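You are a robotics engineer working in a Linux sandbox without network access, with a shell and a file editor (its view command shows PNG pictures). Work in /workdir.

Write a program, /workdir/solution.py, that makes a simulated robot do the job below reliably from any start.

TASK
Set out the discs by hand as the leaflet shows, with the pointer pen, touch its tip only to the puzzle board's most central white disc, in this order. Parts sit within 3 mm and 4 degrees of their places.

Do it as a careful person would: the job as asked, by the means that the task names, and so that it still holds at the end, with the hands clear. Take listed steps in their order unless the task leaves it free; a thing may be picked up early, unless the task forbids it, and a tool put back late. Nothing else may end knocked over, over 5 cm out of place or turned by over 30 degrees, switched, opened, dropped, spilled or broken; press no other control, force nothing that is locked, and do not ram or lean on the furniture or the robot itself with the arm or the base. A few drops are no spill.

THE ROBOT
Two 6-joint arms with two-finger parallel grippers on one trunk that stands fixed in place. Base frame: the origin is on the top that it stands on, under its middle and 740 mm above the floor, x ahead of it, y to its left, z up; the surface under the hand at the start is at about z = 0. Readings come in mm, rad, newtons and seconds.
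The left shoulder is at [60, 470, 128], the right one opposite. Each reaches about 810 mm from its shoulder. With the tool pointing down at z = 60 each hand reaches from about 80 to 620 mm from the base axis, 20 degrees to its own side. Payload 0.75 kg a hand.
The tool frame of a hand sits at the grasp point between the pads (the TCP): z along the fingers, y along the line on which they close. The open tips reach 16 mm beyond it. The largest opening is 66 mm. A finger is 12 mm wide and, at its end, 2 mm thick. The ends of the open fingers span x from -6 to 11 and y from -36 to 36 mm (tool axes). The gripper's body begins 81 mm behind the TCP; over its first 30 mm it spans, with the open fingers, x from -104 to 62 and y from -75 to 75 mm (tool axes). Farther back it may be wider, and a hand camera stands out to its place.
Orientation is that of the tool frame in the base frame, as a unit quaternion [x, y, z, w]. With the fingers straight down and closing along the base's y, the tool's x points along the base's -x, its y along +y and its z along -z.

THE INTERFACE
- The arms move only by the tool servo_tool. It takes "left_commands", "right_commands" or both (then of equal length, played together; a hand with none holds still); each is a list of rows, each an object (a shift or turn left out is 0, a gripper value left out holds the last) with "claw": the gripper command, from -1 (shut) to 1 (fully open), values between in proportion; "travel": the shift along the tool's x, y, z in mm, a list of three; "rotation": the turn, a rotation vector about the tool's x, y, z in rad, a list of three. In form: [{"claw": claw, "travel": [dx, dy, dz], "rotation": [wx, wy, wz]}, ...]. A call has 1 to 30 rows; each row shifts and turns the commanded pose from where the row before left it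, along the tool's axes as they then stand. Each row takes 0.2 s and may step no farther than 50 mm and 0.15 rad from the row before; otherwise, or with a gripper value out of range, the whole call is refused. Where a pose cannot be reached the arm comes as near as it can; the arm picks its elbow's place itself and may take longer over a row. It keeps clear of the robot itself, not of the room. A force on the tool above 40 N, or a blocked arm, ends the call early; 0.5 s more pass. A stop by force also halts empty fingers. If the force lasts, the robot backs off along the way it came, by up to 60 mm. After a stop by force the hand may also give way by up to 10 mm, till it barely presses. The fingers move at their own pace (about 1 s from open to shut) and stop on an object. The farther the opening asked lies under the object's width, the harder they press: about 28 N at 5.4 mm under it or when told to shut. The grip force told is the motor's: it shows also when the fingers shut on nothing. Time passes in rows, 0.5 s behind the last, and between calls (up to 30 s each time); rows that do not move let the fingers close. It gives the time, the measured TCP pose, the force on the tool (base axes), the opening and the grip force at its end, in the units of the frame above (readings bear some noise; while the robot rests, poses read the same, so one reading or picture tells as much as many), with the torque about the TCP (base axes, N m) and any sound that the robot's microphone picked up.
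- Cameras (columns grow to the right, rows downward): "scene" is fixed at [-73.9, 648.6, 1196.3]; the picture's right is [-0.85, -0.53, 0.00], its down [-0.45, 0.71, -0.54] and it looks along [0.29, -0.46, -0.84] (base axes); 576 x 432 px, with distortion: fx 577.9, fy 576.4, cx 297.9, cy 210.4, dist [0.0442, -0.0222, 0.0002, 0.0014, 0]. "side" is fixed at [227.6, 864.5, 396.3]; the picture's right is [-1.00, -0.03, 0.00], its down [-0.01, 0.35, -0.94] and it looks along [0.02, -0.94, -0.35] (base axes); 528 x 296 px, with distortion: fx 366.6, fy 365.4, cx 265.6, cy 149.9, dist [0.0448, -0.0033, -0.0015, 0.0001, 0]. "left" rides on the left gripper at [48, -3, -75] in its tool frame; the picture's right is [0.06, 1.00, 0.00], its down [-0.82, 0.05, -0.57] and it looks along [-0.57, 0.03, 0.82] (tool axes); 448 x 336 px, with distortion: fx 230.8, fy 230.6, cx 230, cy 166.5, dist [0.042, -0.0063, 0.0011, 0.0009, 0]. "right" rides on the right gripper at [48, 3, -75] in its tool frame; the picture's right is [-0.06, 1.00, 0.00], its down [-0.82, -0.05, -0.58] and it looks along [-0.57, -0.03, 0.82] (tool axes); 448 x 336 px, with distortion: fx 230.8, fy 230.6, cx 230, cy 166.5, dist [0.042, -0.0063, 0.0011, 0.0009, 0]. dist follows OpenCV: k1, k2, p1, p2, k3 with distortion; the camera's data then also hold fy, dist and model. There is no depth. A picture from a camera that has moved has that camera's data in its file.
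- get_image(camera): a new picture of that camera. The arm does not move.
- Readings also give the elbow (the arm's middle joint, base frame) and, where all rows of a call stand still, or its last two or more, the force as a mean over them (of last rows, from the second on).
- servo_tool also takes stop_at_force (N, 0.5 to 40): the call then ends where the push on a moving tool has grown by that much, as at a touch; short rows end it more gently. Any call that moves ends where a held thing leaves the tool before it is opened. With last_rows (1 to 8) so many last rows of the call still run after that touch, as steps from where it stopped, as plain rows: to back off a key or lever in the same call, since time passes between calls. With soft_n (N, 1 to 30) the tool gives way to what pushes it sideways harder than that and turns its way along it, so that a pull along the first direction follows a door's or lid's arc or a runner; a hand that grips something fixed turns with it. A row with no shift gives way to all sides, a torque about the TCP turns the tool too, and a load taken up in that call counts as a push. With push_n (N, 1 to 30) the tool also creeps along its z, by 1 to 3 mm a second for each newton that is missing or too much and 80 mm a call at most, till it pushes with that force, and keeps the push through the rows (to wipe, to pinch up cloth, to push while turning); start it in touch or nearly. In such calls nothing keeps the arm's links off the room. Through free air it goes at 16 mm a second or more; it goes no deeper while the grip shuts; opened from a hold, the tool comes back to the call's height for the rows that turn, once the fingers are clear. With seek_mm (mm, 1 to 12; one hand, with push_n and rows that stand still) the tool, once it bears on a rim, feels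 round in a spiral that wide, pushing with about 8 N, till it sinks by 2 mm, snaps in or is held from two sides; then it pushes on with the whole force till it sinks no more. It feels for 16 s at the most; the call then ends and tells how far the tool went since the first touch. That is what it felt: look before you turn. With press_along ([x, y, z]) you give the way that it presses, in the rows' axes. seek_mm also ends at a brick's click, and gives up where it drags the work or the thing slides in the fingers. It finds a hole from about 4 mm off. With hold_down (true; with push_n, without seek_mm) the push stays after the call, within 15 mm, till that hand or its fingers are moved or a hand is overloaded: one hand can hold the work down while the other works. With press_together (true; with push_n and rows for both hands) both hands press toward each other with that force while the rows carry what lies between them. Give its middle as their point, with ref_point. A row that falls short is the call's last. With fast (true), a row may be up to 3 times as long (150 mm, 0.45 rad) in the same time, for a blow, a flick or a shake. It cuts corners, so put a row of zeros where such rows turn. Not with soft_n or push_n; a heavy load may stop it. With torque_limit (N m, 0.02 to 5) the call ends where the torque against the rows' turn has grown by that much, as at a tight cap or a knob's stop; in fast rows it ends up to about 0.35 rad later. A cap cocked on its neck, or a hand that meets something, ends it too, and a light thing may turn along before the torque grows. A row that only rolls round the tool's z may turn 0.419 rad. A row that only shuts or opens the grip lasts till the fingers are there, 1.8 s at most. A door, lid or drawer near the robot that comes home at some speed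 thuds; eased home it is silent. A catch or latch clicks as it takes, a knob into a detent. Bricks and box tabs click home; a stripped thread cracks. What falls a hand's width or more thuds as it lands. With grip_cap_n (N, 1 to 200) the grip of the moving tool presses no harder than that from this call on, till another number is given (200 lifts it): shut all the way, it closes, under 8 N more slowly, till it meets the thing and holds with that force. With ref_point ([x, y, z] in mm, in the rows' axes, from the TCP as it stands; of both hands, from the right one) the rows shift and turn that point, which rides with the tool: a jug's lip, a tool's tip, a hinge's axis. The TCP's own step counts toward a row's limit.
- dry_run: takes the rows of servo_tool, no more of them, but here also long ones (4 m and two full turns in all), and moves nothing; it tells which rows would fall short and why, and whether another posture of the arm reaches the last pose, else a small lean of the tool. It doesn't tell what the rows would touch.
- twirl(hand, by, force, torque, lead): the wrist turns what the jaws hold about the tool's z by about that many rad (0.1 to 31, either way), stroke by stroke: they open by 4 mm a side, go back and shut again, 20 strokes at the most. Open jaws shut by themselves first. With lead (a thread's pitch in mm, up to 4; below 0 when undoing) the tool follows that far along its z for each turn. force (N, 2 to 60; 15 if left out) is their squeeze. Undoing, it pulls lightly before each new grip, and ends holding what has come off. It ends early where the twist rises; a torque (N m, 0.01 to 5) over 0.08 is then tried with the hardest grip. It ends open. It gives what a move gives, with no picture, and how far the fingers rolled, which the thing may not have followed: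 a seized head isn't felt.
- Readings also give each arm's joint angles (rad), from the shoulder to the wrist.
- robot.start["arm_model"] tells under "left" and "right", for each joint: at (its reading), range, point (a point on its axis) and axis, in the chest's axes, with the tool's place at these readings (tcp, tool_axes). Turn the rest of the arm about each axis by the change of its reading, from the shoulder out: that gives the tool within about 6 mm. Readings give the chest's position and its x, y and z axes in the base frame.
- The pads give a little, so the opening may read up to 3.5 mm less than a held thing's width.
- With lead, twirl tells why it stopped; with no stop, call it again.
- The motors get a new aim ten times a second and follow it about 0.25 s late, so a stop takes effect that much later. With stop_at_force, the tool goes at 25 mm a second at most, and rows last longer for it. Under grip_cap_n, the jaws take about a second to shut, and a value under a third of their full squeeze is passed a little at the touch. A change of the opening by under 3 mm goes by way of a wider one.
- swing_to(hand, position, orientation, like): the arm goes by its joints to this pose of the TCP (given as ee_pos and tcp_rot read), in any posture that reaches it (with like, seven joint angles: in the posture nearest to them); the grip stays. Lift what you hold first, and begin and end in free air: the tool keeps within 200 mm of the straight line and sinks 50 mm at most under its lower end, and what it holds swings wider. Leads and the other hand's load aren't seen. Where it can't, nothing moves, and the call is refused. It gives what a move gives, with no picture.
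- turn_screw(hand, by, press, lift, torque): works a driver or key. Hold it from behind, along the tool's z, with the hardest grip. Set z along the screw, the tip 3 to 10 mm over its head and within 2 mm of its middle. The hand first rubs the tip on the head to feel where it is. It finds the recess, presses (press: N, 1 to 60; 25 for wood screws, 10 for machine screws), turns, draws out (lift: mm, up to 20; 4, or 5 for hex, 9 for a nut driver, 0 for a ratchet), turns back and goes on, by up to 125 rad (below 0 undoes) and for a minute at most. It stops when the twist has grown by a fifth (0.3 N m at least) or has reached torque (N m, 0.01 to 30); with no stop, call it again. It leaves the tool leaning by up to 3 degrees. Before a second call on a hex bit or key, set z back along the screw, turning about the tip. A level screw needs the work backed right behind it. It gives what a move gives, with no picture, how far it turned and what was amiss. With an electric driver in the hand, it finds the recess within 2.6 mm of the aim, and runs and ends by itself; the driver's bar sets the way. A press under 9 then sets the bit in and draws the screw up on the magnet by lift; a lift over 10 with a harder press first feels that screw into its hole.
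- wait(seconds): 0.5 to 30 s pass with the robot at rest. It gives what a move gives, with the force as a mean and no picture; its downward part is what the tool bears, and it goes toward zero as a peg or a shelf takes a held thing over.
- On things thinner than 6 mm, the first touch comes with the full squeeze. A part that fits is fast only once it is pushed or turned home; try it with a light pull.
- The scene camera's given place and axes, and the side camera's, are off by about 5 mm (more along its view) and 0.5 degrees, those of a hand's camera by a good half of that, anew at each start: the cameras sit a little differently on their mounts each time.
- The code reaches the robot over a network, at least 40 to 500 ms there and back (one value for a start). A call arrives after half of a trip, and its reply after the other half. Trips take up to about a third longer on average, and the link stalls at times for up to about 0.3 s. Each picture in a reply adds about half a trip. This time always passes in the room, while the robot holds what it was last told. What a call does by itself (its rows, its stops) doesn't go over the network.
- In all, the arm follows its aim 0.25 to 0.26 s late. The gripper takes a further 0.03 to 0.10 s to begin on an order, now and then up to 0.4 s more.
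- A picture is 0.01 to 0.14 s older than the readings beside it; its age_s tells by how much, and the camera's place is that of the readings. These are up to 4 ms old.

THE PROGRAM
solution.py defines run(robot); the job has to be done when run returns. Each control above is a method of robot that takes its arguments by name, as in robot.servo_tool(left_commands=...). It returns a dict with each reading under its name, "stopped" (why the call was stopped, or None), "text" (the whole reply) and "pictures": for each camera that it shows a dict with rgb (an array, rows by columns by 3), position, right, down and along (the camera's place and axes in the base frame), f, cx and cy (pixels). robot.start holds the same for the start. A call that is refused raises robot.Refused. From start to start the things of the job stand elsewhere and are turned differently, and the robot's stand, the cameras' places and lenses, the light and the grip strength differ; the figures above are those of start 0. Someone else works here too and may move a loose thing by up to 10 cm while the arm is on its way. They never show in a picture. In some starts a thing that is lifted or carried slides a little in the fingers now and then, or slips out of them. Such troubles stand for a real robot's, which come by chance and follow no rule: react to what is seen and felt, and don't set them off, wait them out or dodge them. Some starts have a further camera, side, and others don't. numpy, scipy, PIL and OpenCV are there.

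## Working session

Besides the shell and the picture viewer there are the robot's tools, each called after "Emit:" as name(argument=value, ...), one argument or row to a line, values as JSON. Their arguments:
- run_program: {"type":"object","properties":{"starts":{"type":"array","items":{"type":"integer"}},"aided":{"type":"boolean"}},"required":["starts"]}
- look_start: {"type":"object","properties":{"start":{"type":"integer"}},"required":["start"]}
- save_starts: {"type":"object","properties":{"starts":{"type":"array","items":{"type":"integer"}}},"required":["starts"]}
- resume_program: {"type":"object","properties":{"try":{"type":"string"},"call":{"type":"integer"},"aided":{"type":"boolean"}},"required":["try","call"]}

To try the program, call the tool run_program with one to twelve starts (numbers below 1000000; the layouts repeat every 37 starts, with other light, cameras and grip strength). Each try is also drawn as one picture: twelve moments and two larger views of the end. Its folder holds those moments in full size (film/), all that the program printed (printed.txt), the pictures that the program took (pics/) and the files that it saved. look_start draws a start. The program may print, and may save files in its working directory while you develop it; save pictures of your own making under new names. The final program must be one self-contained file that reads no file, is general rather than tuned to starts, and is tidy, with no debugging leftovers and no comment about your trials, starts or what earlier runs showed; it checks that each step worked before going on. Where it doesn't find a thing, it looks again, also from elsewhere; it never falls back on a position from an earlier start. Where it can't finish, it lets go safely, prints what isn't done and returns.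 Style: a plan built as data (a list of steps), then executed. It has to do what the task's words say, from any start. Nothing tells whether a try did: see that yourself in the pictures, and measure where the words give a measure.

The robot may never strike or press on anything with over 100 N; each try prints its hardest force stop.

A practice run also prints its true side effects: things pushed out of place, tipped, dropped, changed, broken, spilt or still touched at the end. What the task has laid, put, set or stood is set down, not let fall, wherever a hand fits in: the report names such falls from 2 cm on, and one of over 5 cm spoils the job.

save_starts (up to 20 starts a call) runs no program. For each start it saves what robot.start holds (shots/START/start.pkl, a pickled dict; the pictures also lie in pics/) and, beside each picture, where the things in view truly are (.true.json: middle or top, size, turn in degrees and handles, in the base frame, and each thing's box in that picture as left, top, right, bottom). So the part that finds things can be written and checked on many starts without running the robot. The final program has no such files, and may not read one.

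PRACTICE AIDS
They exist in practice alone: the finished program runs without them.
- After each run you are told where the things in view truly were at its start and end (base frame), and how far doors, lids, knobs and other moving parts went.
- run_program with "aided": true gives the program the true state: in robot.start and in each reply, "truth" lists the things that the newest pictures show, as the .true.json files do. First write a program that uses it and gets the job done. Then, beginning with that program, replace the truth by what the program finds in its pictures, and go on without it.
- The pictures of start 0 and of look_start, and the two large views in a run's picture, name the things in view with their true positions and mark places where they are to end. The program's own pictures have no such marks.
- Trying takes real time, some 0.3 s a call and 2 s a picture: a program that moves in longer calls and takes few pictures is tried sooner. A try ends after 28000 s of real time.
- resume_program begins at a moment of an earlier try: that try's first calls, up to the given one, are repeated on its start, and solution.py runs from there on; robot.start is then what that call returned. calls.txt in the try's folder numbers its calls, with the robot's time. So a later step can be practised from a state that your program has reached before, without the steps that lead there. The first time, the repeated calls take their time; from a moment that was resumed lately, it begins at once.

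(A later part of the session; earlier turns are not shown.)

```bash
cd /workdir && ls && ls src && wc -l src/* && cat build.sh && cat src/z_fault.py
```

```text
build.sh
pics
runs
shots
solution.py
src
start0
tmp
a_base.py
b_disc.py
c_leaf.py
d_kin.py
e_arm.py
f_table.py
g_job.py
z_debug.py
z_fault.py
  386 src/a_base.py
  185 src/b_disc.py
   70 src/c_leaf.py
   36 src/d_kin.py
  361 src/e_arm.py
  268 src/f_table.py
  433 src/g_job.py
   56 src/z_debug.py
   66 src/z_fault.py
 1861 total
#!/bin/bash
cd /workdir
if [ "$1" = final ]; then cat src/[a-x]_*.py > solution.py; else cat src/[a-z]_*.py > solution.py; fi
cat src/[a-x]_*.py > tmp/lib.py
python3 -c "import ast;ast.parse(open('solution.py').read())" && wc -l solution.py


# ---- fault injection (development only)
FAULTS = {'pen', 'penonly'}
_travel, _set_disc, _take_pen, _run2, _recover = Table.travel, Job.set_disc, Job.take_pen, run, Job.recover
STATE = dict(k=0, pending=None)
def slip(arm):
    w = arm.load.width
    arm.set_opening(w + 5)
    arm.set_opening(w - arm.SQUEEZE)
    arm.command, arm.goal, arm.trim = arm.reading(), arm.pose, np.zeros(3)
    raise arm.snag('INJECTED slip at ' + str(arm.pose[:3, 3].round()))
def travel(self, arm, pose, opening=FULL_OPENING):
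    rng = STATE['rng']
    if arm.load and STATE['pending'] == ('pen' if arm.load.thing == 'pen' else 'drop'):
        if STATE.setdefault('skip', rng.integers(4) * (arm.load.thing == 'pen')) > 0:
            STATE['skip'] -= 1
        else:
            STATE['pending'] = None; del STATE['skip']
            poses = self.space(arm, arm.opening).route(arm.goal, pose, stay_low=True)
            arm.follow(poses[:1 + rng.integers(len(poses))])
            slip(arm)
    return _travel(self, arm, pose, opening)
def jolt():
    rng = STATE['rng']
    return shift(*toward(rng.uniform(0, 7)) * rng.uniform(30, 100))
def set_disc(self, cell):
    if self.attempt == 0:
        fault = STATE['order'][STATE['k'] % 7] if STATE['k'] < 7 else None
        STATE['k'] += 1
        if fault in FAULTS:
            if fault == 'drop':
                STATE['pending'] = 'drop'
            else:
                j = jolt(); print('INJECTED', fault, j[:2, 3].round())
                if fault == 'board':
                    self.board = j @ self.board @ turn('z', STATE['rng'].uniform(-0.3, 0.3))
                if fault == 'disc':
                    disc = self.choose_disc(cell)
                    self.discs[self.discs.index(disc)] = Disc(disc.colour, j @ disc.pose)
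    return _set_disc(self, cell)
def take_pen(self):
    if 'taken' not in STATE:
        STATE['taken'] = True
        if 'pen' in FAULTS:
            STATE['pending'] = 'pen'
        if 'block' in FAULTS:
            j = jolt(); print('INJECTED block', j[:2, 3].round())
            self.block = j @ self.block
    return _take_pen(self)
def recover(self):
    lost = [arm for arm in self.arms if arm.load and arm.load.thing == 'pen' and not arm.holds()]
    _recover(self)
    if lost and not hasattr(self, 'fallen_pen'):
        arm = lost[0]
        list(self.looks(arm, self.around(arm, self.last_seen, 0, 225, 18, [0, -90, 90]) + self.around(arm, self.last_seen, 60, 190, 8, [60, -60])))
        raise RuntimeError('stop')
Table.travel, Job.set_disc, Job.take_pen, Job.recover = travel, set_disc, take_pen, recover
def run(robot):
    STATE['rng'] = np.random.default_rng(int(abs(robot.start['left_ee_pos'][0] * 10 + robot.start['pictures']['left']['f'] * 100)))
    STATE['order'] = list(STATE['rng'].permutation(['drop', 'drop', 'drop', 'disc', 'board', 'none', 'none']))
    _run2(robot)
_plan = plan_handwork
def plan_handwork(job):
    plan = _plan(job)
    return plan[1:2] + (plan[-4:-1] + [Step('again', lambda: (print('-- cycle done'), STATE.pop('taken')))]) * 2 + plan[-1:] if 'penonly' in FAULTS else plan
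```

```bash
cd /workdir && cat src/g_job.py
```

```text
# ---------------------------------------------------------------- the job

Transfer = namedtuple("Transfer", "strain lean pick_heading place_heading dip arm cell")


class Job(Table):
    """The handwork. A step that raises Trouble can be begun anew after recover()."""

    PICK_OPENING, RELEASE_OPENING, PEN_OPENING, NARROW_OPENING = 58.0, 48.0, 50.0, 24.0
    HOVER, STAGES = 36.0, (27, 19, 13, 8)
    ENTRY_TILT, RELEASE_TILT = 13 * DEG, 4 * DEG
    PEN_GRIP = hand_pose((0, 0, 8), 0, -3 * DEG) @ shift(0, 0, 16)
    HOLE_DEPTH, PEN_LEVER = BLOCK_TOP - HOLE_FLOOR, 100.0

    def measure_load(self, arm, view, shape, slides, spread):
        """Renews the load's pose in the hand from a view, since it may have slid."""
        arm.check_hold()
        guesses = [view.hand @ arm.load.held @ slide for slide in slides]
        pose, quality = best_fit([view], shape, guesses, spread)
        note('held', dg(untwist(inv(view.hand @ arm.load.held) @ pose))[:5], quality)
        if quality > 0.4:
            arm.load.held = inv(view.hand) @ pose

    # ---- discs

    def grip_pose(self, disc, heading, lean):
        """Holds a disc by the ends of the pads, so that its lower part is free to enter a pocket."""
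        height = max(disc.at[2] + 1.0, (BOARD_TOP + 5.5) * self.over_board(disc.at)) + 4 * abs(np.sin(lean))
        return hand_pose((*disc.at[:2], height), heading, lean) @ shift(0, 0, 4)

    def entry_pose(self, arm, held, cell, heading, tilt, ahead=0.0, height=0.0):
        """The pose of a hand that holds a disc with its underside over a pocket.

        The tilt and the shift ahead lie in the arm's plane, so that its waist can keep still.
        """
        mouth = shift(*apply(self.board, cell_point(cell)))
        level = mouth @ turn("z", heading) @ shift(0, 0, DISC_HEIGHT / 2) @ inv(held)
        plane = mouth @ turn("z", arm.plane(level))
        return plane @ shift(ahead * np.sign(tilt), 0, height) @ turn("y", tilt) @ inv(plane) @ level

    def transfers(self, arm, disc, cell):
        """The ways in which this arm could take a disc to a cell."""
        support = "board" if self.over_board(disc.at) else "table"
        at_disc = self.space(arm, self.PICK_OPENING, (disc, support, "table"))
        at_cell = self.space(arm, self.RELEASE_OPENING, (disc, "board", "table"))
        rolls = np.arange(-165, 166, 15) * DEG
        to_disc, to_cell = arm.stance(disc.pose)[0], arm.stance(self.cell_pose(cell))[0]
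        for lean in np.array([-20, -10, 0, 10, 20, 28, 35]) * DEG:
            held = inv(hand_pose((0, 0, 1), 0, lean) @ shift(0, 0, 4))
            placing, *entry = min((at_cell.strain([self.entry_pose(arm, held, cell, to_cell + roll, dip * tilt)
                                                   for tilt in (self.ENTRY_TILT, self.RELEASE_TILT)], self.HOVER),
                                   to_cell + roll, dip)
                                  for roll in rolls[np.abs(np.cos(rolls)) > 0.6] for dip in (1, -1)
                                  if lean + dip * self.ENTRY_TILT * np.cos(roll) > -25 * DEG)
            for heading in to_disc + rolls:
                strain = placing + at_disc.strain([self.grip_pose(disc, heading, lean)], self.HOVER)
                if strain < np.inf:
                    yield Transfer(strain + 12 * lean ** 2 + arm.distance(disc.at) / 150, lean, heading, *entry, arm, cell)

    def loose(self, colour):
        return [disc for disc in self.discs if disc.colour == colour]

    def choose_disc(self, cell):
        """The disc for this cell under the sharing-out that asks least reach of the arms."""
        colour = self.pattern[cell]
        cells = [each for each in self.pattern if self.pattern[each] == colour and each not in self.filled]
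        self.search(lambda: len(self.loose(colour)) >= len(cells))
        discs = self.loose(colour)
        if not discs:
            raise Trouble(f"no loose {colour} disc is to be seen")
        cells = sorted(cells, key=lambda each: each != cell)[:len(discs)]

        def effort(disc, target):
            way = norm(disc.at - target)
            return self.nearest_arm(disc.at).distance(target) ** 2 + 10 * way if way > 30 else -1e7

        efforts = [[effort(disc, self.cell_pose(each)[:3, 3]) for disc in discs] for each in cells]
        return discs[linear_sum_assignment(efforts)[1][0]]

    def choose_transfer(self, disc, cell):
        """Straight to the cell if an arm can do that, else to the nearest spare pocket on the way."""
        spare = sorted((each for each in ALL_CELLS if each not in self.pattern),
                       key=lambda each: norm(cell_point(each) - cell_point(cell))
                       + 0.8 * norm(self.cell_pose(each)[:3, 3] - disc.at))
        for target in [cell] + spare[:8]:
            plans = [plan for arm in self.arms for plan in self.transfers(arm, disc, target)]
            for plan in sorted(plans, key=lambda each: each.strain):
                if plan.arm.may_come_down(self.grip_pose(disc, plan.pick_heading, plan.lean)):
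                    return plan
        raise Trouble("no arm can take the disc there")

    def pick(self, disc, plan):
        arm = plan.arm
        self.make_way(arm)
        self.travel(arm, raised(self.grip_pose(disc, plan.pick_heading, plan.lean), self.HOVER), self.PICK_OPENING)
        pose, quality = self.fit_disc([arm.look()], disc)
        note('see', pose[:3, 3] - disc.at, quality)
        self.discs.remove(disc)
        self.last_seen = disc.at
        if quality < 0.4:
            raise Trouble("the disc is no longer where it lay")
        grip = self.grip_pose(Disc(disc.colour, pose), plan.pick_heading, plan.lean)
        arm.descend(grip, (26, 16), 3.0)
        arm.descend(grip, (8, 4, 0.7), 2.0)
        arm.grasp(disc.colour, shift(*pose[:3, 3]) @ turn("z", plan.pick_heading))
        arm.move(raised(grip, self.HOVER))
        arm.check_hold()

    def place(self, plan):
        """Dips the disc's edge into the pocket, slides it to the wall, levels it and lets go."""
        arm, load = plan.arm, plan.arm.load

        def hand(tilt, ahead, height):
            return self.entry_pose(arm, load.held, plan.cell, plan.place_heading, plan.dip * tilt, ahead, height)

        view = self.look_over_board(arm, hand(self.ENTRY_TILT, -5, self.HOVER))
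        slides = [shift(ahead, 0, 0) @ turn("y", tilt) for ahead in (0, -7, 7) for tilt in (0, -0.35, 0.35)]
        self.measure_load(arm, view, DISCS[load.thing], slides, (5, 0.5, 3, 0.02, 0.2, 0))
        arm.descend(hand(self.ENTRY_TILT, -5, 0), self.STAGES, 1.0)
        arm.check_hold()
        arm.follow([hand(self.ENTRY_TILT, -5, height) for height in np.linspace(5, -3, 4)])
        arm.follow([hand(self.ENTRY_TILT, ahead, -3) for ahead in np.linspace(-3.5, 2, 4)])
        arm.follow([hand(tilt, 1.5, -5) for tilt in np.linspace(self.ENTRY_TILT, self.RELEASE_TILT, 5)])
        note('level', apply(turn('z', -arm.plane(arm.pose)), (arm.pose @ load.held - self.cell_pose(plan.cell))[:3, 3]))
        arm.load = None
        arm.follow([hand(self.RELEASE_TILT, 0, -3)] * 2, self.RELEASE_OPENING)
        arm.move(raised(arm.goal, self.HOVER + 6))
        self.discs.append(Disc(load.thing, self.cell_pose(plan.cell)))

    def note_seated(self, cell, views):
        """Counts a cell as filled if at least two of the views show a disc of its colour down in its pocket."""
        seat = Disc(self.pattern[cell], self.cell_pose(cell))
        views = [view for view in views if share_shown(view, seat.at, DISC_RADIUS) > 0.4]
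        if len(views) > 1:
            pose, quality = self.fit_disc(views, seat)
            offset = pose[:3, 3] - seat.at
            note('seat', offset, quality)
            if quality > 0.6 and norm(offset[:2]) < 2.6 and offset[2] < 1.3:
                self.discs = [disc for disc in self.discs if norm(disc.at - seat.at) > 10]
                self.filled.add(cell)

    def inspect(self, arm, cell, hover):
        """Looks at a cell from both sides of a pose close over it."""
        space = self.space(arm, FULL_OPENING)
        poses = [hover @ shift(0, side, 0) for side in (-50, 50, 0, -25, 25)]
        poses = sorted(poses, key=lambda pose: space.gap(pose) < Space.ROOM)[:2]
        views = [self.anchored(self.look_from(arm, pose)) for pose in poses]
        self.note_seated(cell, views)
        self.note_discs(views)

    def set_disc(self, cell):
        disc = self.choose_disc(cell)
        if not self.over_board(disc.at):
            self.review(disc.at)
            self.last_seen = disc.at
            disc = self.choose_disc(cell)
        plan = self.choose_transfer(disc, cell)
        arm = plan.arm
        note('\n' + cell_name(plan.cell), arm.name, plan.strain, np.degrees([plan.lean, plan.pick_heading - arm.stance(disc.pose)[0], plan.place_heading - arm.stance(self.cell_pose(cell))[0]]), plan.dip, round(arm.distance(self.cell_pose(cell)[:3, 3])))
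        self.pick(disc, plan)
        self.place(plan)
        self.inspect(arm, cell, arm.goal)
        if cell not in self.filled:
            self.last_seen = self.cell_pose(plan.cell)[:3, 3]
            raise arm.snag("has not yet seated the disc")

    def check_discs(self):
        """Looks over the whole pattern, and sets anew what no longer sits in its pocket."""
        middle = np.mean([self.cell_pose(cell)[:3, 3] for cell in self.pattern], 0)
        self.discs += [Disc(self.pattern[cell], self.cell_pose(cell)) for cell in self.filled]
        self.filled.clear()
        note('\ncheck')
        arm = self.nearest_arm(middle)
        views = self.looks(arm, self.around(arm, middle, 0, 140, 15, (-90, -30, 30, 90)))
        views = [self.anchored(view) for view in views]
        for cell in self.pattern:
            self.note_seated(cell, views)
        for cell in set(self.pattern) - self.filled:
            point = self.cell_pose(cell)[:3, 3]
            arm = self.nearest_arm(point)
            self.inspect(arm, cell, arm.within_reach(self.around(arm, point, 0, 60, -12, [0])[0]))
        for cell in sorted(set(self.pattern) - self.filled, key=lambda each: self.pattern[each] == "black"):
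            self.set_disc(cell)

    # ---- the pen

    def pen_home(self):
        """The pose of the pen when it stands upright in its block, up to quarter turns."""
        return shift(*self.block[:2, 3], HOLE_FLOOR + PEN_TIP) @ turn("z", bearing(self.block[:3, 0]))

    def easiest_home(self, arm, grip):
        """The least strain with which a hand at this grip on the pen has it in its block, and the pen's pose then."""
        space = self.space(arm, self.PEN_OPENING, ("pen", "block", "table"))
        homes = [self.pen_home() @ quarter for quarter in QUARTERS]
        strains = [space.strain([home @ grip, home @ self.PEN_GRIP], self.HOLE_DEPTH + 28) for home in homes]
        return min(strains), homes[np.argmin(strains)]

    def check_block(self, view):
        """Renews the block's pose from a view over the place where it stood."""
        stood = self.block[:3, 3]
        self.note_block([view])
        if self.block is None or norm(self.block[:3, 3] - stood) > 15:
            self.last_seen = stood
            raise Trouble("the pen's block is no longer where it stood")

    def standing_pen(self):
        """The pose at which the nearest hand can grip the pen as it leans in its block; None if it is not there."""
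        self.find_block()
        arm = self.nearest_arm(self.block[:3, 3])
        _, home = self.easiest_home(arm, self.PEN_GRIP)
        view = self.look_from(arm, raised(home @ self.PEN_GRIP, 55 + 4 * self.attempt))
        self.check_block(view)
        home = turned_like(self.pen_home(), home)
        guesses = [home @ twist((x, y, 0, -y / self.PEN_LEVER, x / self.PEN_LEVER, 0))
                   for x, y in itertools.product((0, -5, 5, -11, 11), repeat=2)]
        pose, quality = best_fit([view], PEN, guesses, (3, 3, 0.5, 0.02, 0.02, 0.06))
        note('pen', dg(untwist(inv(home) @ pose)), quality)
        ahead, aside = (inv(home) @ pose)[:2, 3]
        return home @ shift(ahead, aside / 4, 0) @ turn("y", ahead / self.PEN_LEVER) if quality > 0.47 else None

    def fallen_pen(self):
        """The pose of the pen where it lies, with y level, from two views above its length."""
        for view in self.search_views():
            for bar in spot_fallen_pens(view, self.sheet):
                arm, sight = self.nearest_arm(bar[:3, 3]), unit((view.camera - bar)[:3, 3])
                along = bar[:3, 2] * np.sign(bar[:3, 2] @ (bar[:3, 3] - arm.shoulder))
                views = [view, *self.looks(arm, [hand_pose(apply(bar, (125, 0, offset)), bearing(along), 27 * DEG)
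                                                 for offset in (-45, 45)])]
                guesses = [shift(*sight * rise) @ bar @ turn("y", slope) @ inv(PEN_BODY)
                           for rise in (-12, 0, 13) for slope in (-0.2, 0, 0.2)]
                pen, quality = max((fit_shape(views, PEN, guess, (8, 6, 6, 0.1, 0.2, 0), (8, 5, 2.5, 1.2))
                                    for guess in guesses), key=lambda fit: fit[1])
                note('fallen', (pen @ PEN_BODY)[:3, 3], 100 * tip_first(views, pen)[:3, 2], quality, len(views))
                if quality > 0.6 and len(views) > 1:
                    return tip_first(views, pen)
        raise Trouble("the pen is not to be seen")

    def take_pen(self):
        """The arm that holds the pen, which is taken from its block or from where it fell if none does."""
        if not self.holder():
            note('\npen')
            pen = self.standing_pen()
            if pen is None:
                self.pick_up_pen(self.fallen_pen())
            else:
                self.draw_pen(pen)
        self.holder().check_hold()
        return self.holder()

    def draw_pen(self, pen):
        arm, grip = self.nearest_arm(self.block[:3, 3]), pen @ self.PEN_GRIP
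        arm.set_opening(self.PEN_OPENING)
        arm.descend(grip, (46, 38), 4.0)
        arm.descend(grip, (30, 24, 16, 8, 3, 0), 2.0)
        arm.grasp("pen", pen)
        arm.move(pen @ shift(0, 0, self.HOLE_DEPTH + 25) @ self.PEN_GRIP, stride=10)

    def pick_up_pen(self, pen):
        """Grips a lying pen aslant, so that the hand can bring it upright."""
        def strain(arm, grip):
            at_pen = self.space(arm, self.NARROW_OPENING, ("table", "board", *self.filled)).strain([pen @ grip], self.HOVER)
            return at_pen + min(self.easiest_home(arm, grip)[0], 100) + 20 * grip[2, 2]

        grips = [turn("y", np.pi / 2) @ hand_pose((0, 0, 0), 0, -lean * DEG) @ shift(0, 0, 3) for lean in range(22, 51, 7)]
        arm, grip = min(itertools.product(self.arms, grips), key=lambda each: strain(*each))
        note('lying', arm.name, strain(arm, grip), np.degrees(arm.stance(pen @ grip)[3:]))
        if strain(arm, grip) == np.inf:
            raise Trouble("no arm can reach the pen where it lies")
        self.make_way(arm)
        self.travel(arm, raised(pen @ grip, self.HOVER), self.NARROW_OPENING)
        arm.descend(pen @ grip, (30, 24, 18), 2.0)
        arm.descend(pen @ grip, (10, 4, 0.7), 2.0)
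        arm.grasp("pen", pen)
        arm.move(raised(pen @ grip, self.HOVER + 15))

    def pointing(self, arm, point):
        """The pen's easiest pose with its tip at a point, slanted no more than the reach asks."""
        outward, space = arm.stance(shift(*point))[0], self.space(arm, arm.opening)
        poses = [shift(*point) @ turn("z", outward) @ turn("y", -slant) @ turn("z", roll) @ shift(0, 0, PEN_TIP)
                 for slant in np.arange(0, 41, 4) * DEG for roll in np.arange(-90, 91, 30) * DEG]
        return min(poses, key=lambda pose: space.strain([raised(arm.load.hand_for(pose), 20)], 20) - 20 * pose[2, 2])

    def measure_pen(self, arm):
        """Measures the held pen and the board, over a cell with no white disc near it."""
        whites = np.array([cell for cell in self.pattern if self.pattern[cell] == "white"])
        inner = [cell for cell in ALL_CELLS if 0 < min(cell) and max(cell) < CELLS - 1]
        inner.sort(key=lambda cell: (norm(whites - cell, axis=1).min() < 1.9, arm.distance(self.cell_pose(cell)[:3, 3])))
        point = self.cell_pose(inner[self.attempt])[:3, 3] + UP * (self.HOVER + 5)
        view = self.look_over_board(arm, arm.load.hand_for(self.pointing(arm, point)))
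        shifts = [(0, 0, 0), (2, 0, 0)] + [(0, 0, -7), (0, 0, -14)] * int(arm.load.was_upright)
        slides = [shift(*each) @ turn("y", tilt) for each in shifts for tilt in (0, -0.07, 0.07, -0.15, 0.15, -0.24, 0.24)]
        self.measure_load(arm, view, HELD_PEN, slides, (1.5, 0.5, 0.8, 0.02, 0.07, 0.01))

    def point_at(self, cell):
        """Touches the middle of a disc with the pen's tip."""
        arm = self.take_pen()
        note('\npoint')
        self.measure_pen(arm)
        pen = self.pointing(arm, self.cell_pose(cell)[:3, 3] + UP * DISC_HEIGHT / 2)
        note('slant', np.degrees(np.arccos(pen[2, 2])))
        touch = arm.load.hand_for(pen)
        self.travel(arm, raised(touch, self.HOVER + 5))
        arm.descend(touch, (32, 24, 18, 12), 2.5)
        height = arm.touch_down(touch[2, 3], 2.0, 15) - touch[2, 3]
        note('touch', height)
        arm.load.held = arm.load.held @ shift(0, 0, -height / pen[2, 2])
        arm.move(raised(touch, height + self.HOVER))
        arm.check_hold()

    def insert_pen(self, arm):
        def hand(height):
            nudge = shift(*ring(4)[self.attempt % 4] * 1.3 * (self.attempt > 1) + UP * height)
            return arm.load.hand_for(turned_like(self.pen_home(), home) @ nudge)

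        note('\nback')
        self.find_block()
        self.measure_pen(arm)
        home = arm.load.origin if arm.load.was_upright else self.easiest_home(arm, inv(arm.load.held))[1]
        above = raised(turned_like(self.pen_home(), home), self.HOLE_DEPTH + 30)
        self.check_block(self.look_from(arm, above @ self.PEN_GRIP))
        self.travel(arm, hand(self.HOLE_DEPTH + 30))
        arm.descend(hand(self.HOLE_DEPTH), (23, 17, 12, 8), 2.0)
        self.check_block(arm.look())
        arm.descend(hand(0), (50, 44, 38, 33), 0.9)
        arm.descend(hand(0), (27, 22, 17, 10), 3.0)
        arm.touch_down(hand(0)[2, 3], 3.0, 8)
        note('floor', arm.pose[2, 3] - hand(0)[2, 3])
        arm.release(self.PEN_OPENING)
        arm.move(raised(arm.goal, 55), stride=10)

    def return_pen(self):
        if self.holder() or self.standing_pen() is None:
            self.insert_pen(self.take_pen())
            if self.standing_pen() is None:
                raise Trouble("the pen does not stand in its block")

    # ---- getting clear

    def recover(self):
        """Lifts the hands clear of what they met, and puts a held disc back where it came from."""
        for arm in self.arms:
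            if arm.load and not arm.holds():
                arm.load, self.last_seen = None, arm.pose[:3, 3]
            clear = BOARD_TOP + self.HOVER
            if self.block is not None and norm((arm.tip - self.block[:3, 3])[:2]) < 45:
                clear = 45 + (BLOCK_TOP if arm.load else HOLE_FLOOR + PEN_TIP + PEN_END)
            with suppress(Trouble):
                if arm.tip[2] < clear:
                    arm.move(arm.within_reach(raised(arm.pose, clear - arm.tip[2])), stride=10)
            arm.reset_command()
            if arm.load and arm.load.thing != "pen":
                self.put_back(arm, 20)

    def put_back(self, arm, height):
        """Lowers the load from so high over where it came from until it rests, and lets go."""
        with suppress(Trouble):
            above = raised(arm.load.hand_for(arm.load.origin), height)
            self.travel(arm, raised(above, 15))
            arm.descend(above, (10, 5, 0), 2.0)
        with suppress(Trouble):
            arm.touch_down(0, 4.0, 0)
        with suppress(Trouble):
            arm.release(arm.load.width + 14)
            arm.move(raised(arm.goal, self.HOVER + 10))
        self.last_seen = arm.pose[:3, 3]

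    def give_up(self):
        with suppress(Trouble):
            if self.holder():
                self.insert_pen(self.holder())
        self.recover()
        if self.holder():
            self.put_back(self.holder(), self.HOLE_DEPTH + 10)
        with suppress(Trouble):
            self.make_way()


# ---------------------------------------------------------------- the plan

Step = namedtuple("Step", "aim action")
ATTEMPTS = 7


def plan_looking(job):
    plan = [Step("find the board", job.find_board)]
    for arm in job.arms:
        plan += [Step(f"calibrate the {arm.name} arm", partial(job.calibrate, arm)),
                 Step(f"look over the {arm.name} side", partial(job.survey, arm))]
    return plan + [Step("find the board's red stripe", job.find_stripe),
                   Step("read the leaflet", job.read_leaflet),
                   Step("find the pen", job.find_block)]


def plan_handwork(job):
    """The white discs, then the black ones, as in the leaflet; then the pen."""
    whites, blacks = ([cell for cell in job.pattern if job.pattern[cell] == colour] for colour in ("white", "black"))
    central = min(whites, key=lambda cell: norm(cell_point(cell)))
    plan = [Step(f"set a {job.pattern[cell]} disc on {cell_name(cell)}", partial(job.set_disc, cell))
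            for cell in whites + blacks]
    return plan + [Step("check the pattern", job.check_discs),
                   Step("take the pen", job.take_pen),
                   Step(f"touch the white disc on {cell_name(central)}", partial(job.point_at, central)),
                   Step("put the pen back", job.return_pen),
                   Step("take the hands away", job.make_way)]


def execute(job, plan):
    """Runs the steps in turn, each until it has worked; gives the aims of those left undone."""
    for index, step in enumerate(plan):
        for attempt in range(ATTEMPTS):
            job.attempt = attempt
            try:
                step.action()
                break
            except (Trouble, job.robot.Refused) as trouble:
                print(f"Trying to {step.aim}: {trouble}.")
                job.recover()
        else:
            job.give_up()
            return [each.aim for each in plan[index:]]
    return []


def run(robot):
    job = Job(robot)
    undone = execute(job, plan_looking(job))
    if undone:
        undone += ["set out the discs", "touch the most central white disc with the pen"]
    else:
        undone = execute(job, plan_handwork(job))
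    print("Not done: " + "; ".join(undone) + "." if undone else "Done.")
```

```bash
cd /workdir && cat src/e_arm.py
```

```text
def hand_pose(point, heading, lean=0.0):
    """Fingers down with the camera facing the heading; a lean brings the camera over the tips."""
    return shift(*point) @ turn("z", heading) @ turn("y", np.pi + lean)


def tool_step(start, end):
    """The shift and turn of the tool that take its fingertips from one pose to another."""
    return untwist(shift(*FINGERTIPS) @ inv(start) @ end @ inv(shift(*FINGERTIPS)))


def as_rows(steps, opening=None):
    claw = {} if opening is None else {"claw": min(2 * float(opening) / FULL_OPENING - 1, 1)}
    return [{"travel": step[:3].tolist(), "rotation": step[3:].tolist(), **claw} for step in steps]


class Load:
    """What a hand holds, where that came from and its pose in the hand."""

    def __init__(self, thing, origin, hand):
        self.thing, self.origin, self.held = thing, origin, inv(hand) @ origin
        self.held[1, 3] = 0
        self.was_upright = origin[2, 2] > 0.9
        # Its width between the fingers, the point that must meet an opening exactly, and balls that fill it.
        if thing == "pen":
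            self.width, self.lead = 2 * PEN_HALF[0], UP * (PEN_END - 2 * PEN_HALF[2])
            self.balls = np.c_[np.linspace(4 - PEN_TIP, 0, 9)[:, None] * UP, [9] * 9]
        else:
            self.width, self.lead = 2 * DISC_RADIUS, np.zeros(3)
            self.balls = np.c_[ring(8) * 14, [7] * 8]

    def hand_for(self, pose):
        return pose @ inv(self.held)


class Arm:
    """One arm. Its poses are those of the fingertips, corrected by the calibration."""

    # Likely errors of the six joints, of the hand on the wrist and of the arm's foot.
    ERRORS = np.r_[[4 * DEG] * 6, [1.0] * 3, [0.4 * DEG] * 3, 12, 12, 3, 0.3 * DEG, 0.3 * DEG, 1.5 * DEG]
    # Friction holds each moving joint at least this far behind its command.
    DRAG = np.array([4, 9, 8, 4, 3, 0]) / 1000
    SQUEEZE = 12.0

    def __init__(self, robot, name):
        self.robot, self.name, self.reply = robot, name, robot.start
        self.linkage = Linkage(robot.start["arm_model"][name], robot.start["chest position"])
        self.side = np.sign(self.linkage.shoulder[1])
        self.offsets, self.flange, self.foot = np.zeros(6), np.eye(4), np.eye(4)
        self.command, self.goal, self.trim = self.reading(), self.reading(), np.zeros(3)
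        self.wanted, self.sense = self.linkage.joints(self.command), np.zeros(6)
        self.mount = self.told_mount = inv(self.reading()) @ View(robot.start["pictures"][name]).camera
        self.load, self.snags = None, []

    @property
    def opening(self):
        return self.reply[f"{self.name}_opening"]

    @property
    def push(self):
        return self.reply[f"{self.name}_ft_force"][2]

    @property
    def shoulder(self):
        return apply(self.foot, self.linkage.shoulder)

    @property
    def pose(self):
        return self.corrected(self.linkage.joints(self.reading()))

    @property
    def tip(self):
        """The point that reaches farthest down: the tip of a held pen, else the fingertips."""
        pen = self.load and self.load.thing == "pen"
        return apply(self.pose @ self.load.held, -PEN_TIP * UP) if pen else self.pose[:3, 3]

    def reading(self):
        tool = shift(*self.reply[f"{self.name}_ee_pos"])
        tool[:3, :3] = Rotation.from_quat(self.reply[f"{self.name}_tcp_rot"]).as_matrix()
        return tool @ shift(*FINGERTIPS)

    def corrected(self, joints):
        return self.foot @ self.linkage.frames(joints + self.offsets)[2] @ self.flange

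    def joints(self, pose):
        return self.linkage.joints(inv(self.foot) @ pose @ inv(self.flange)) - self.offsets

    def plane(self, pose):
        """The bearing of the upright plane in which the arm lies at this pose."""
        return bearing(self.foot[:3, 0]) + (self.joints(pose) + self.offsets)[0]

    def distance(self, point):
        return norm((point - self.shoulder)[:2])

    def stance(self, pose):
        """A pose as (bearing, distance, height, roll, lean, bank) about the shoulder."""
        outward = bearing(pose[:3, 3] - self.shoulder)
        angles = Rotation.from_matrix((turn("z", -outward) @ pose @ turn("y", np.pi))[:3, :3]).as_euler("ZYX")
        return np.r_[outward, self.distance(pose[:3, 3]), pose[2, 3], angles]

    def pose_at(self, outward, distance, height, roll=0.0, lean=0.0, bank=0.0):
        point = self.shoulder * (1, 1, 0) + toward(outward) * distance + UP * height
        return hand_pose(point, outward + roll, lean) @ turn("x", -bank)

    def within_reach(self, pose):
        """The pose, drawn in toward the shoulder as far as needed."""
        stance = self.stance(pose)
        while stance[1] > 300 and self.joints(self.pose_at(*stance))[2] < 0.45:
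            stance[1] -= 10
        return self.pose_at(*stance)

    def between(self, start, end, stride=25.0):
        """Poses one row apart that lead round the shoulder from one pose to another."""
        first, last = self.stance(start), self.stance(end)
        change = last - first
        length = norm(change[:3] * (max(first[1], last[1]), 1, 1))
        angle = abs(change[0] + change[3]) + norm(change[4:])
        count = int(max(length / stride, angle / 0.13)) + 1
        return [self.pose_at(*stance) for stance in np.linspace(first, last, count + 1)[1:]]

    def may_come_down(self, pose):
        """Whether the robot, which keeps wide of its own feet, lets the hand come down to a pose."""
        stance = self.stance(pose) - (0, 3, 0, 0, 0, 0)
        if stance[1] > 260:
            return True
        aims = [self.linkage.frames(self.joints(raised(self.pose_at(*stance), height)))[2] for height in (200, 36, 18, 0)]
        rows = as_rows(map(tool_step, [self.command] + aims, aims))
        return "fall short" not in self.robot.dry_run(**{f"{self.name}_commands": rows})["text"]

    def send(self, steps, opening):
        """Plays steps (shift and turn) as rows; the opening holds from the first row on."""
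        rows = as_rows(steps, opening)
        for first in range(0, len(rows), 30):
            self.reply = self.robot.servo_tool(**{f"{self.name}_commands": rows[first:first + 30]})
            if self.reply["stopped"] or "out of reach" in self.reply["text"]:
                self.command, self.goal, self.trim = self.reading(), self.pose, np.zeros(3)
                raise self.snag(f"was stopped ({self.reply['stopped'] or 'out of reach'})")

    def follow(self, poses, opening=None):
        """Moves through the poses, one row each where a row can go that far."""
        steps = []
        for pose in poses:
            wanted = self.joints(shift(*self.trim) @ pose)
            self.wanted, self.sense = wanted, np.clip(self.sense + (wanted - self.wanted) / 0.001, -1, 1)
            aim = self.linkage.frames(wanted + self.sense * self.DRAG)[2]
            parts = np.inf
            while parts > 1:
                step = tool_step(self.command, aim)
                parts = int(max(norm(step[:3]) / 48, norm(step[3:]) / 0.145)) + 1
                steps.append(step / parts)
                self.command = self.command @ inv(shift(*FINGERTIPS)) @ twist(steps[-1]) @ shift(*FINGERTIPS)
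            self.goal = pose
        self.send(steps, opening)

    def snag(self, what):
        """Notes a pose to be shunned from now on."""
        self.snags.append(self.goal)
        return Trouble(f"the {self.name} hand {what}")

    def reset_command(self):
        """Aims the arm at the pose where it stands, since a stop leaves its command unknown."""
        command, goal = self.reading(), self.pose
        position, orientation, joints = (self.reply[f"{self.name}_{each}"]
                                         for each in ("ee_pos", "tcp_rot", "joint angles"))
        with suppress(self.robot.Refused):
            self.reply = self.robot.swing_to(hand=self.name, position=position, orientation=orientation, like=joints)
            self.command, self.goal, self.trim = command, goal, np.zeros(3)

    def move(self, pose, opening=None, stride=25.0):
        self.follow(self.between(self.goal, pose, stride), opening)

    def descend(self, pose, heights, tolerance):
        """Comes down over a pose in stages, trimming away the joints' lag after each.

        The lag changes with the direction of travel, so a miss is mended by coming down anew.
        """
        lead = apply(self.load.held, self.load.lead) if self.load else np.zeros(3)
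        for _ in range(3):
            for height in heights:
                sinking = self.goal[2, 3] > pose[2, 3] + height
                self.move(raised(pose, height), stride=5)
                lag = apply(self.goal, lead) - apply(self.pose, lead)
                if lag[2] < -2.5 and self.push > 8:
                    raise self.snag("has met something")
                self.trim = np.clip(self.trim + 0.8 * lag * sinking, -15, 15)
            note('d', lag)
            if norm(lag[:2]) < tolerance and lag[2] > -4:
                return
        if norm(lag[:2]) > 3 * tolerance or lag[2] < -8:
            raise self.snag("does not come to its place")

    def touch_down(self, expected, stride, overshoot):
        """Lowers the hand in steps until it stalls and bears a light push; gives its height there.

        Friction can feign a touch, so above the expected height the push has to be plainer.
        """
        free = self.push
        while self.goal[2, 3] > expected - overshoot - 10:
            before = self.pose[2, 3]
            self.follow([raised(self.goal, -stride)])
            height, push = self.pose[2, 3], self.push - free
            note(np.array([height - expected, push]))
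            if before - height < 0.6 * stride and push > (3.5 if height < expected + 1.5 else 9):
                return height
        raise Trouble(f"the {self.name} hand feels no touch")

    def set_opening(self, opening):
        self.send(np.zeros((2, 6)), opening)

    def grasp(self, thing, origin):
        """Shuts the fingers on a thing, and opens them again if they meet something of another width."""
        before, load = self.opening, Load(thing, origin, self.pose)
        self.set_opening(load.width - self.SQUEEZE)
        note('grip', self.opening)
        if not load.width - 4.5 < self.opening < load.width + 2.5:
            self.set_opening(before)
            raise self.snag("has missed its grip")
        self.load = load

    def release(self, opening):
        self.load = None
        self.set_opening(opening)

    def holds(self):
        return self.load is not None and self.opening > self.load.width - self.SQUEEZE + 3

    def check_hold(self):
        if not self.holds():
            raise Trouble(f"the {self.name} hand has lost its hold")

    def look(self):
        self.reply = self.robot.wait(seconds=0.5)
        view = View(self.robot.get_image(camera=self.name)["pictures"][self.name])
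        view.joints = self.linkage.joints(view.camera @ inv(self.told_mount))
        self.locate(view)
        return view

    def locate(self, view):
        view.hand = self.corrected(view.joints)
        view.camera = view.hand @ self.mount
        mask_fingers(view, self.mount, self.opening)

    def calibrate(self, views, board):
        """Fits the camera's mount and the arm's errors to views of the board between open fingers."""
        mount = fit_camera_mount(views, self.told_mount)
        if mount is None:
            raise Trouble(f"the {self.name} camera does not show its fingers")
        self.mount, sightings = mount, []
        for view in views:
            self.locate(view)
            seen = see_board(view, board, leeway=8)
            if seen is not None:
                sightings.append((view.joints, board @ inv(seen) @ view.hand))
        if len(sightings) < 5:
            raise Trouble(f"the {self.name} camera does not show the board's grid")

        def misses(vector):
            errors = vector * self.ERRORS
            self.offsets, self.flange = errors[:6], twist(errors[6:12])
            self.foot = board @ twist(errors[12:]) @ inv(board)
            return np.array([untwist(inv(self.corrected(joints)) @ hand) for joints, hand in sightings])

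        noise = np.repeat([0.3, 0.07 * DEG], 3)
        fit = least_squares(lambda vector: np.r_[(misses(vector) / noise).ravel(), vector],
                            np.zeros(len(self.ERRORS)), loss="soft_l1", f_scale=2, ftol=1e-4)
        agreeing = (norm(misses(fit.x)[:, :3], axis=1) < 1.2).sum() >= max(5, len(sightings) - 1)
        misses(fit.x * agreeing)
        self.goal = self.corrected(self.linkage.joints(self.command))
        if not agreeing:
            raise Trouble(f"the {self.name} camera's views of the board disagree")
        for view in views:
            self.locate(view)


# ---------------------------------------------------------------- keeping clear

class Solid(namedtuple("Solid", "pose half rounding")):
    """A box whose outline is widened by the rounding; with no width it is a cylinder."""

    @classmethod
    def post(cls, point, radius, top):
        return cls(shift(point[0], point[1], 0), (0, 0, top), radius)


def hand_balls(opening):
    """Balls (x, y, z, radius) that fill the hand, from the fingers to the wrist."""
    balls = [(48, 0, -97, 20), (-85, 0, -125, 36), (-45, 0, -150, 28), (0, 0, -145, 45), (0, 0, -200, 45)]
    for sign in (-1, 1):
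        balls += [(0, sign * 20, -118, 25), (0, sign * 58, -118, 27)]
        for back in (5, 11, 20, 32, 48, 66, 85):
            radius = 5 + 0.17 * back
            balls.append((0, sign * (opening / 2 + min(0.8 + 0.548 * back, 30) - 0.9 * radius), -back, radius))
    return np.array(balls)


class Space:
    """The room among some solids, for an arm whose hand and load are given as balls."""

    ROOM = 9.0

    def __init__(self, arm, balls, solids):
        self.arm, self.balls = arm, balls
        self.frames = np.array([inv(solid.pose) for solid in solids])
        self.halves = np.array([solid.half for solid in solids], float)[:, None]
        self.roundings = np.array([solid.rounding for solid in solids], float)[:, None]

    def gap(self, pose):
        """The arm's least distance from the solids; below zero where it cannot take the pose."""
        arm, joints = self.arm, self.arm.joints(pose)
        if arm.linkage.margin(joints) < 0.05:
            return -np.inf
        elbow, wrist, _ = (arm.foot @ frame for frame in arm.linkage.frames(joints + arm.offsets))
        centres = np.r_[apply(pose, self.balls[:, :3]), np.linspace(elbow[:3, 3], wrist[:3, 3], 8)]
        local = centres @ self.frames[:, :3, :3].transpose(0, 2, 1) + self.frames[:, None, :3, 3]
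        beyond = np.maximum(np.abs(local) - self.halves, 0)
        gaps = np.hypot(np.maximum(norm(beyond[..., :2], axis=-1) - self.roundings, 0), beyond[..., 2])
        return (gaps - np.r_[self.balls[:, 3], [30] * 8]).min()

    def strain(self, poses, lift):
        """How cramped, stretched, twisted and near a snag the arm is at these poses and so far above them."""
        poses = poses + [raised(pose, lift) for pose in poses]
        gap = min(map(self.gap, poses))
        if gap < -6:
            return np.inf
        joints = np.array([self.arm.joints(pose) for pose in poses])
        margin = min(map(self.arm.linkage.margin, joints))
        apart = [norm(untwist(inv(snag) @ poses[0]) / np.repeat([60, 0.3], 3)) for snag in self.arm.snags]
        return ((max(14 - gap, 0) / 4) ** 2 + 30 * max(0.25 - margin, 0) ** 2
                + 20 * max(0.9 - joints[:, 2].min(), 0) ** 2 + 0.3 * np.abs(joints[:, [3, 5]]).max(0).sum()
                + 3 * np.exp(-np.square(apart)).sum())

    def route(self, start, end, stay_low):
        """Poses on a short clear way, bent round or over the solids where they are in it."""
        arm = self.arm
        room = min([self.ROOM] + [gap - 1 for gap in map(self.gap, (start, end)) if gap > -np.inf])
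        first, last = arm.stance(start), arm.stance(end)

        def via(share, rise, stretch=0.0, swing=0.0):
            stance = first + share * (last - first)
            return stance + (swing / stance[1], stretch, rise, 0, 0, 0)

        def effort(stances):
            stances = np.array([first, *stances, last])
            steps = np.diff(toward(stances[:, 0]) * stances[:, 1:2] + UP * stances[:, 2:3], axis=0)
            return norm(steps, axis=1).sum() + 10 * len(steps) + 3 * stay_low * np.abs(steps[:, 2]).sum()

        detours = [[]]
        for rise in (0, 30, 80, 150, 200):
            detours += [[via(share, rise, stretch, swing)] for share in np.linspace(0, 1, 5)
                        for stretch in range(-280, 161, 40) for swing in (-80, 0, 80)]
            detours += [[via(0, rise, reach - first[1]), via(1, rise, reach - last[1])] for reach in range(200, 561, 40)]
            detours += [[via(early, rise), via(late, rise)] for early, late in ((0, 1), (0, 0.6), (0.4, 1))]
            detours += [[np.r_[via(share, rise)[:4], 0, 0] for share in (0, 1)]]
        for stances in sorted(detours, key=effort):
            corners = [start, *(arm.pose_at(*stance) for stance in stances), end]
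            if all(self.gap(corner) > room for corner in corners[1:]):
                poses = [pose for leg in zip(corners, corners[1:]) for pose in arm.between(*leg)]
                if all(self.gap(pose) > room for pose in poses):
                    return poses
        raise Trouble(f"the {arm.name} arm has no clear way")
```

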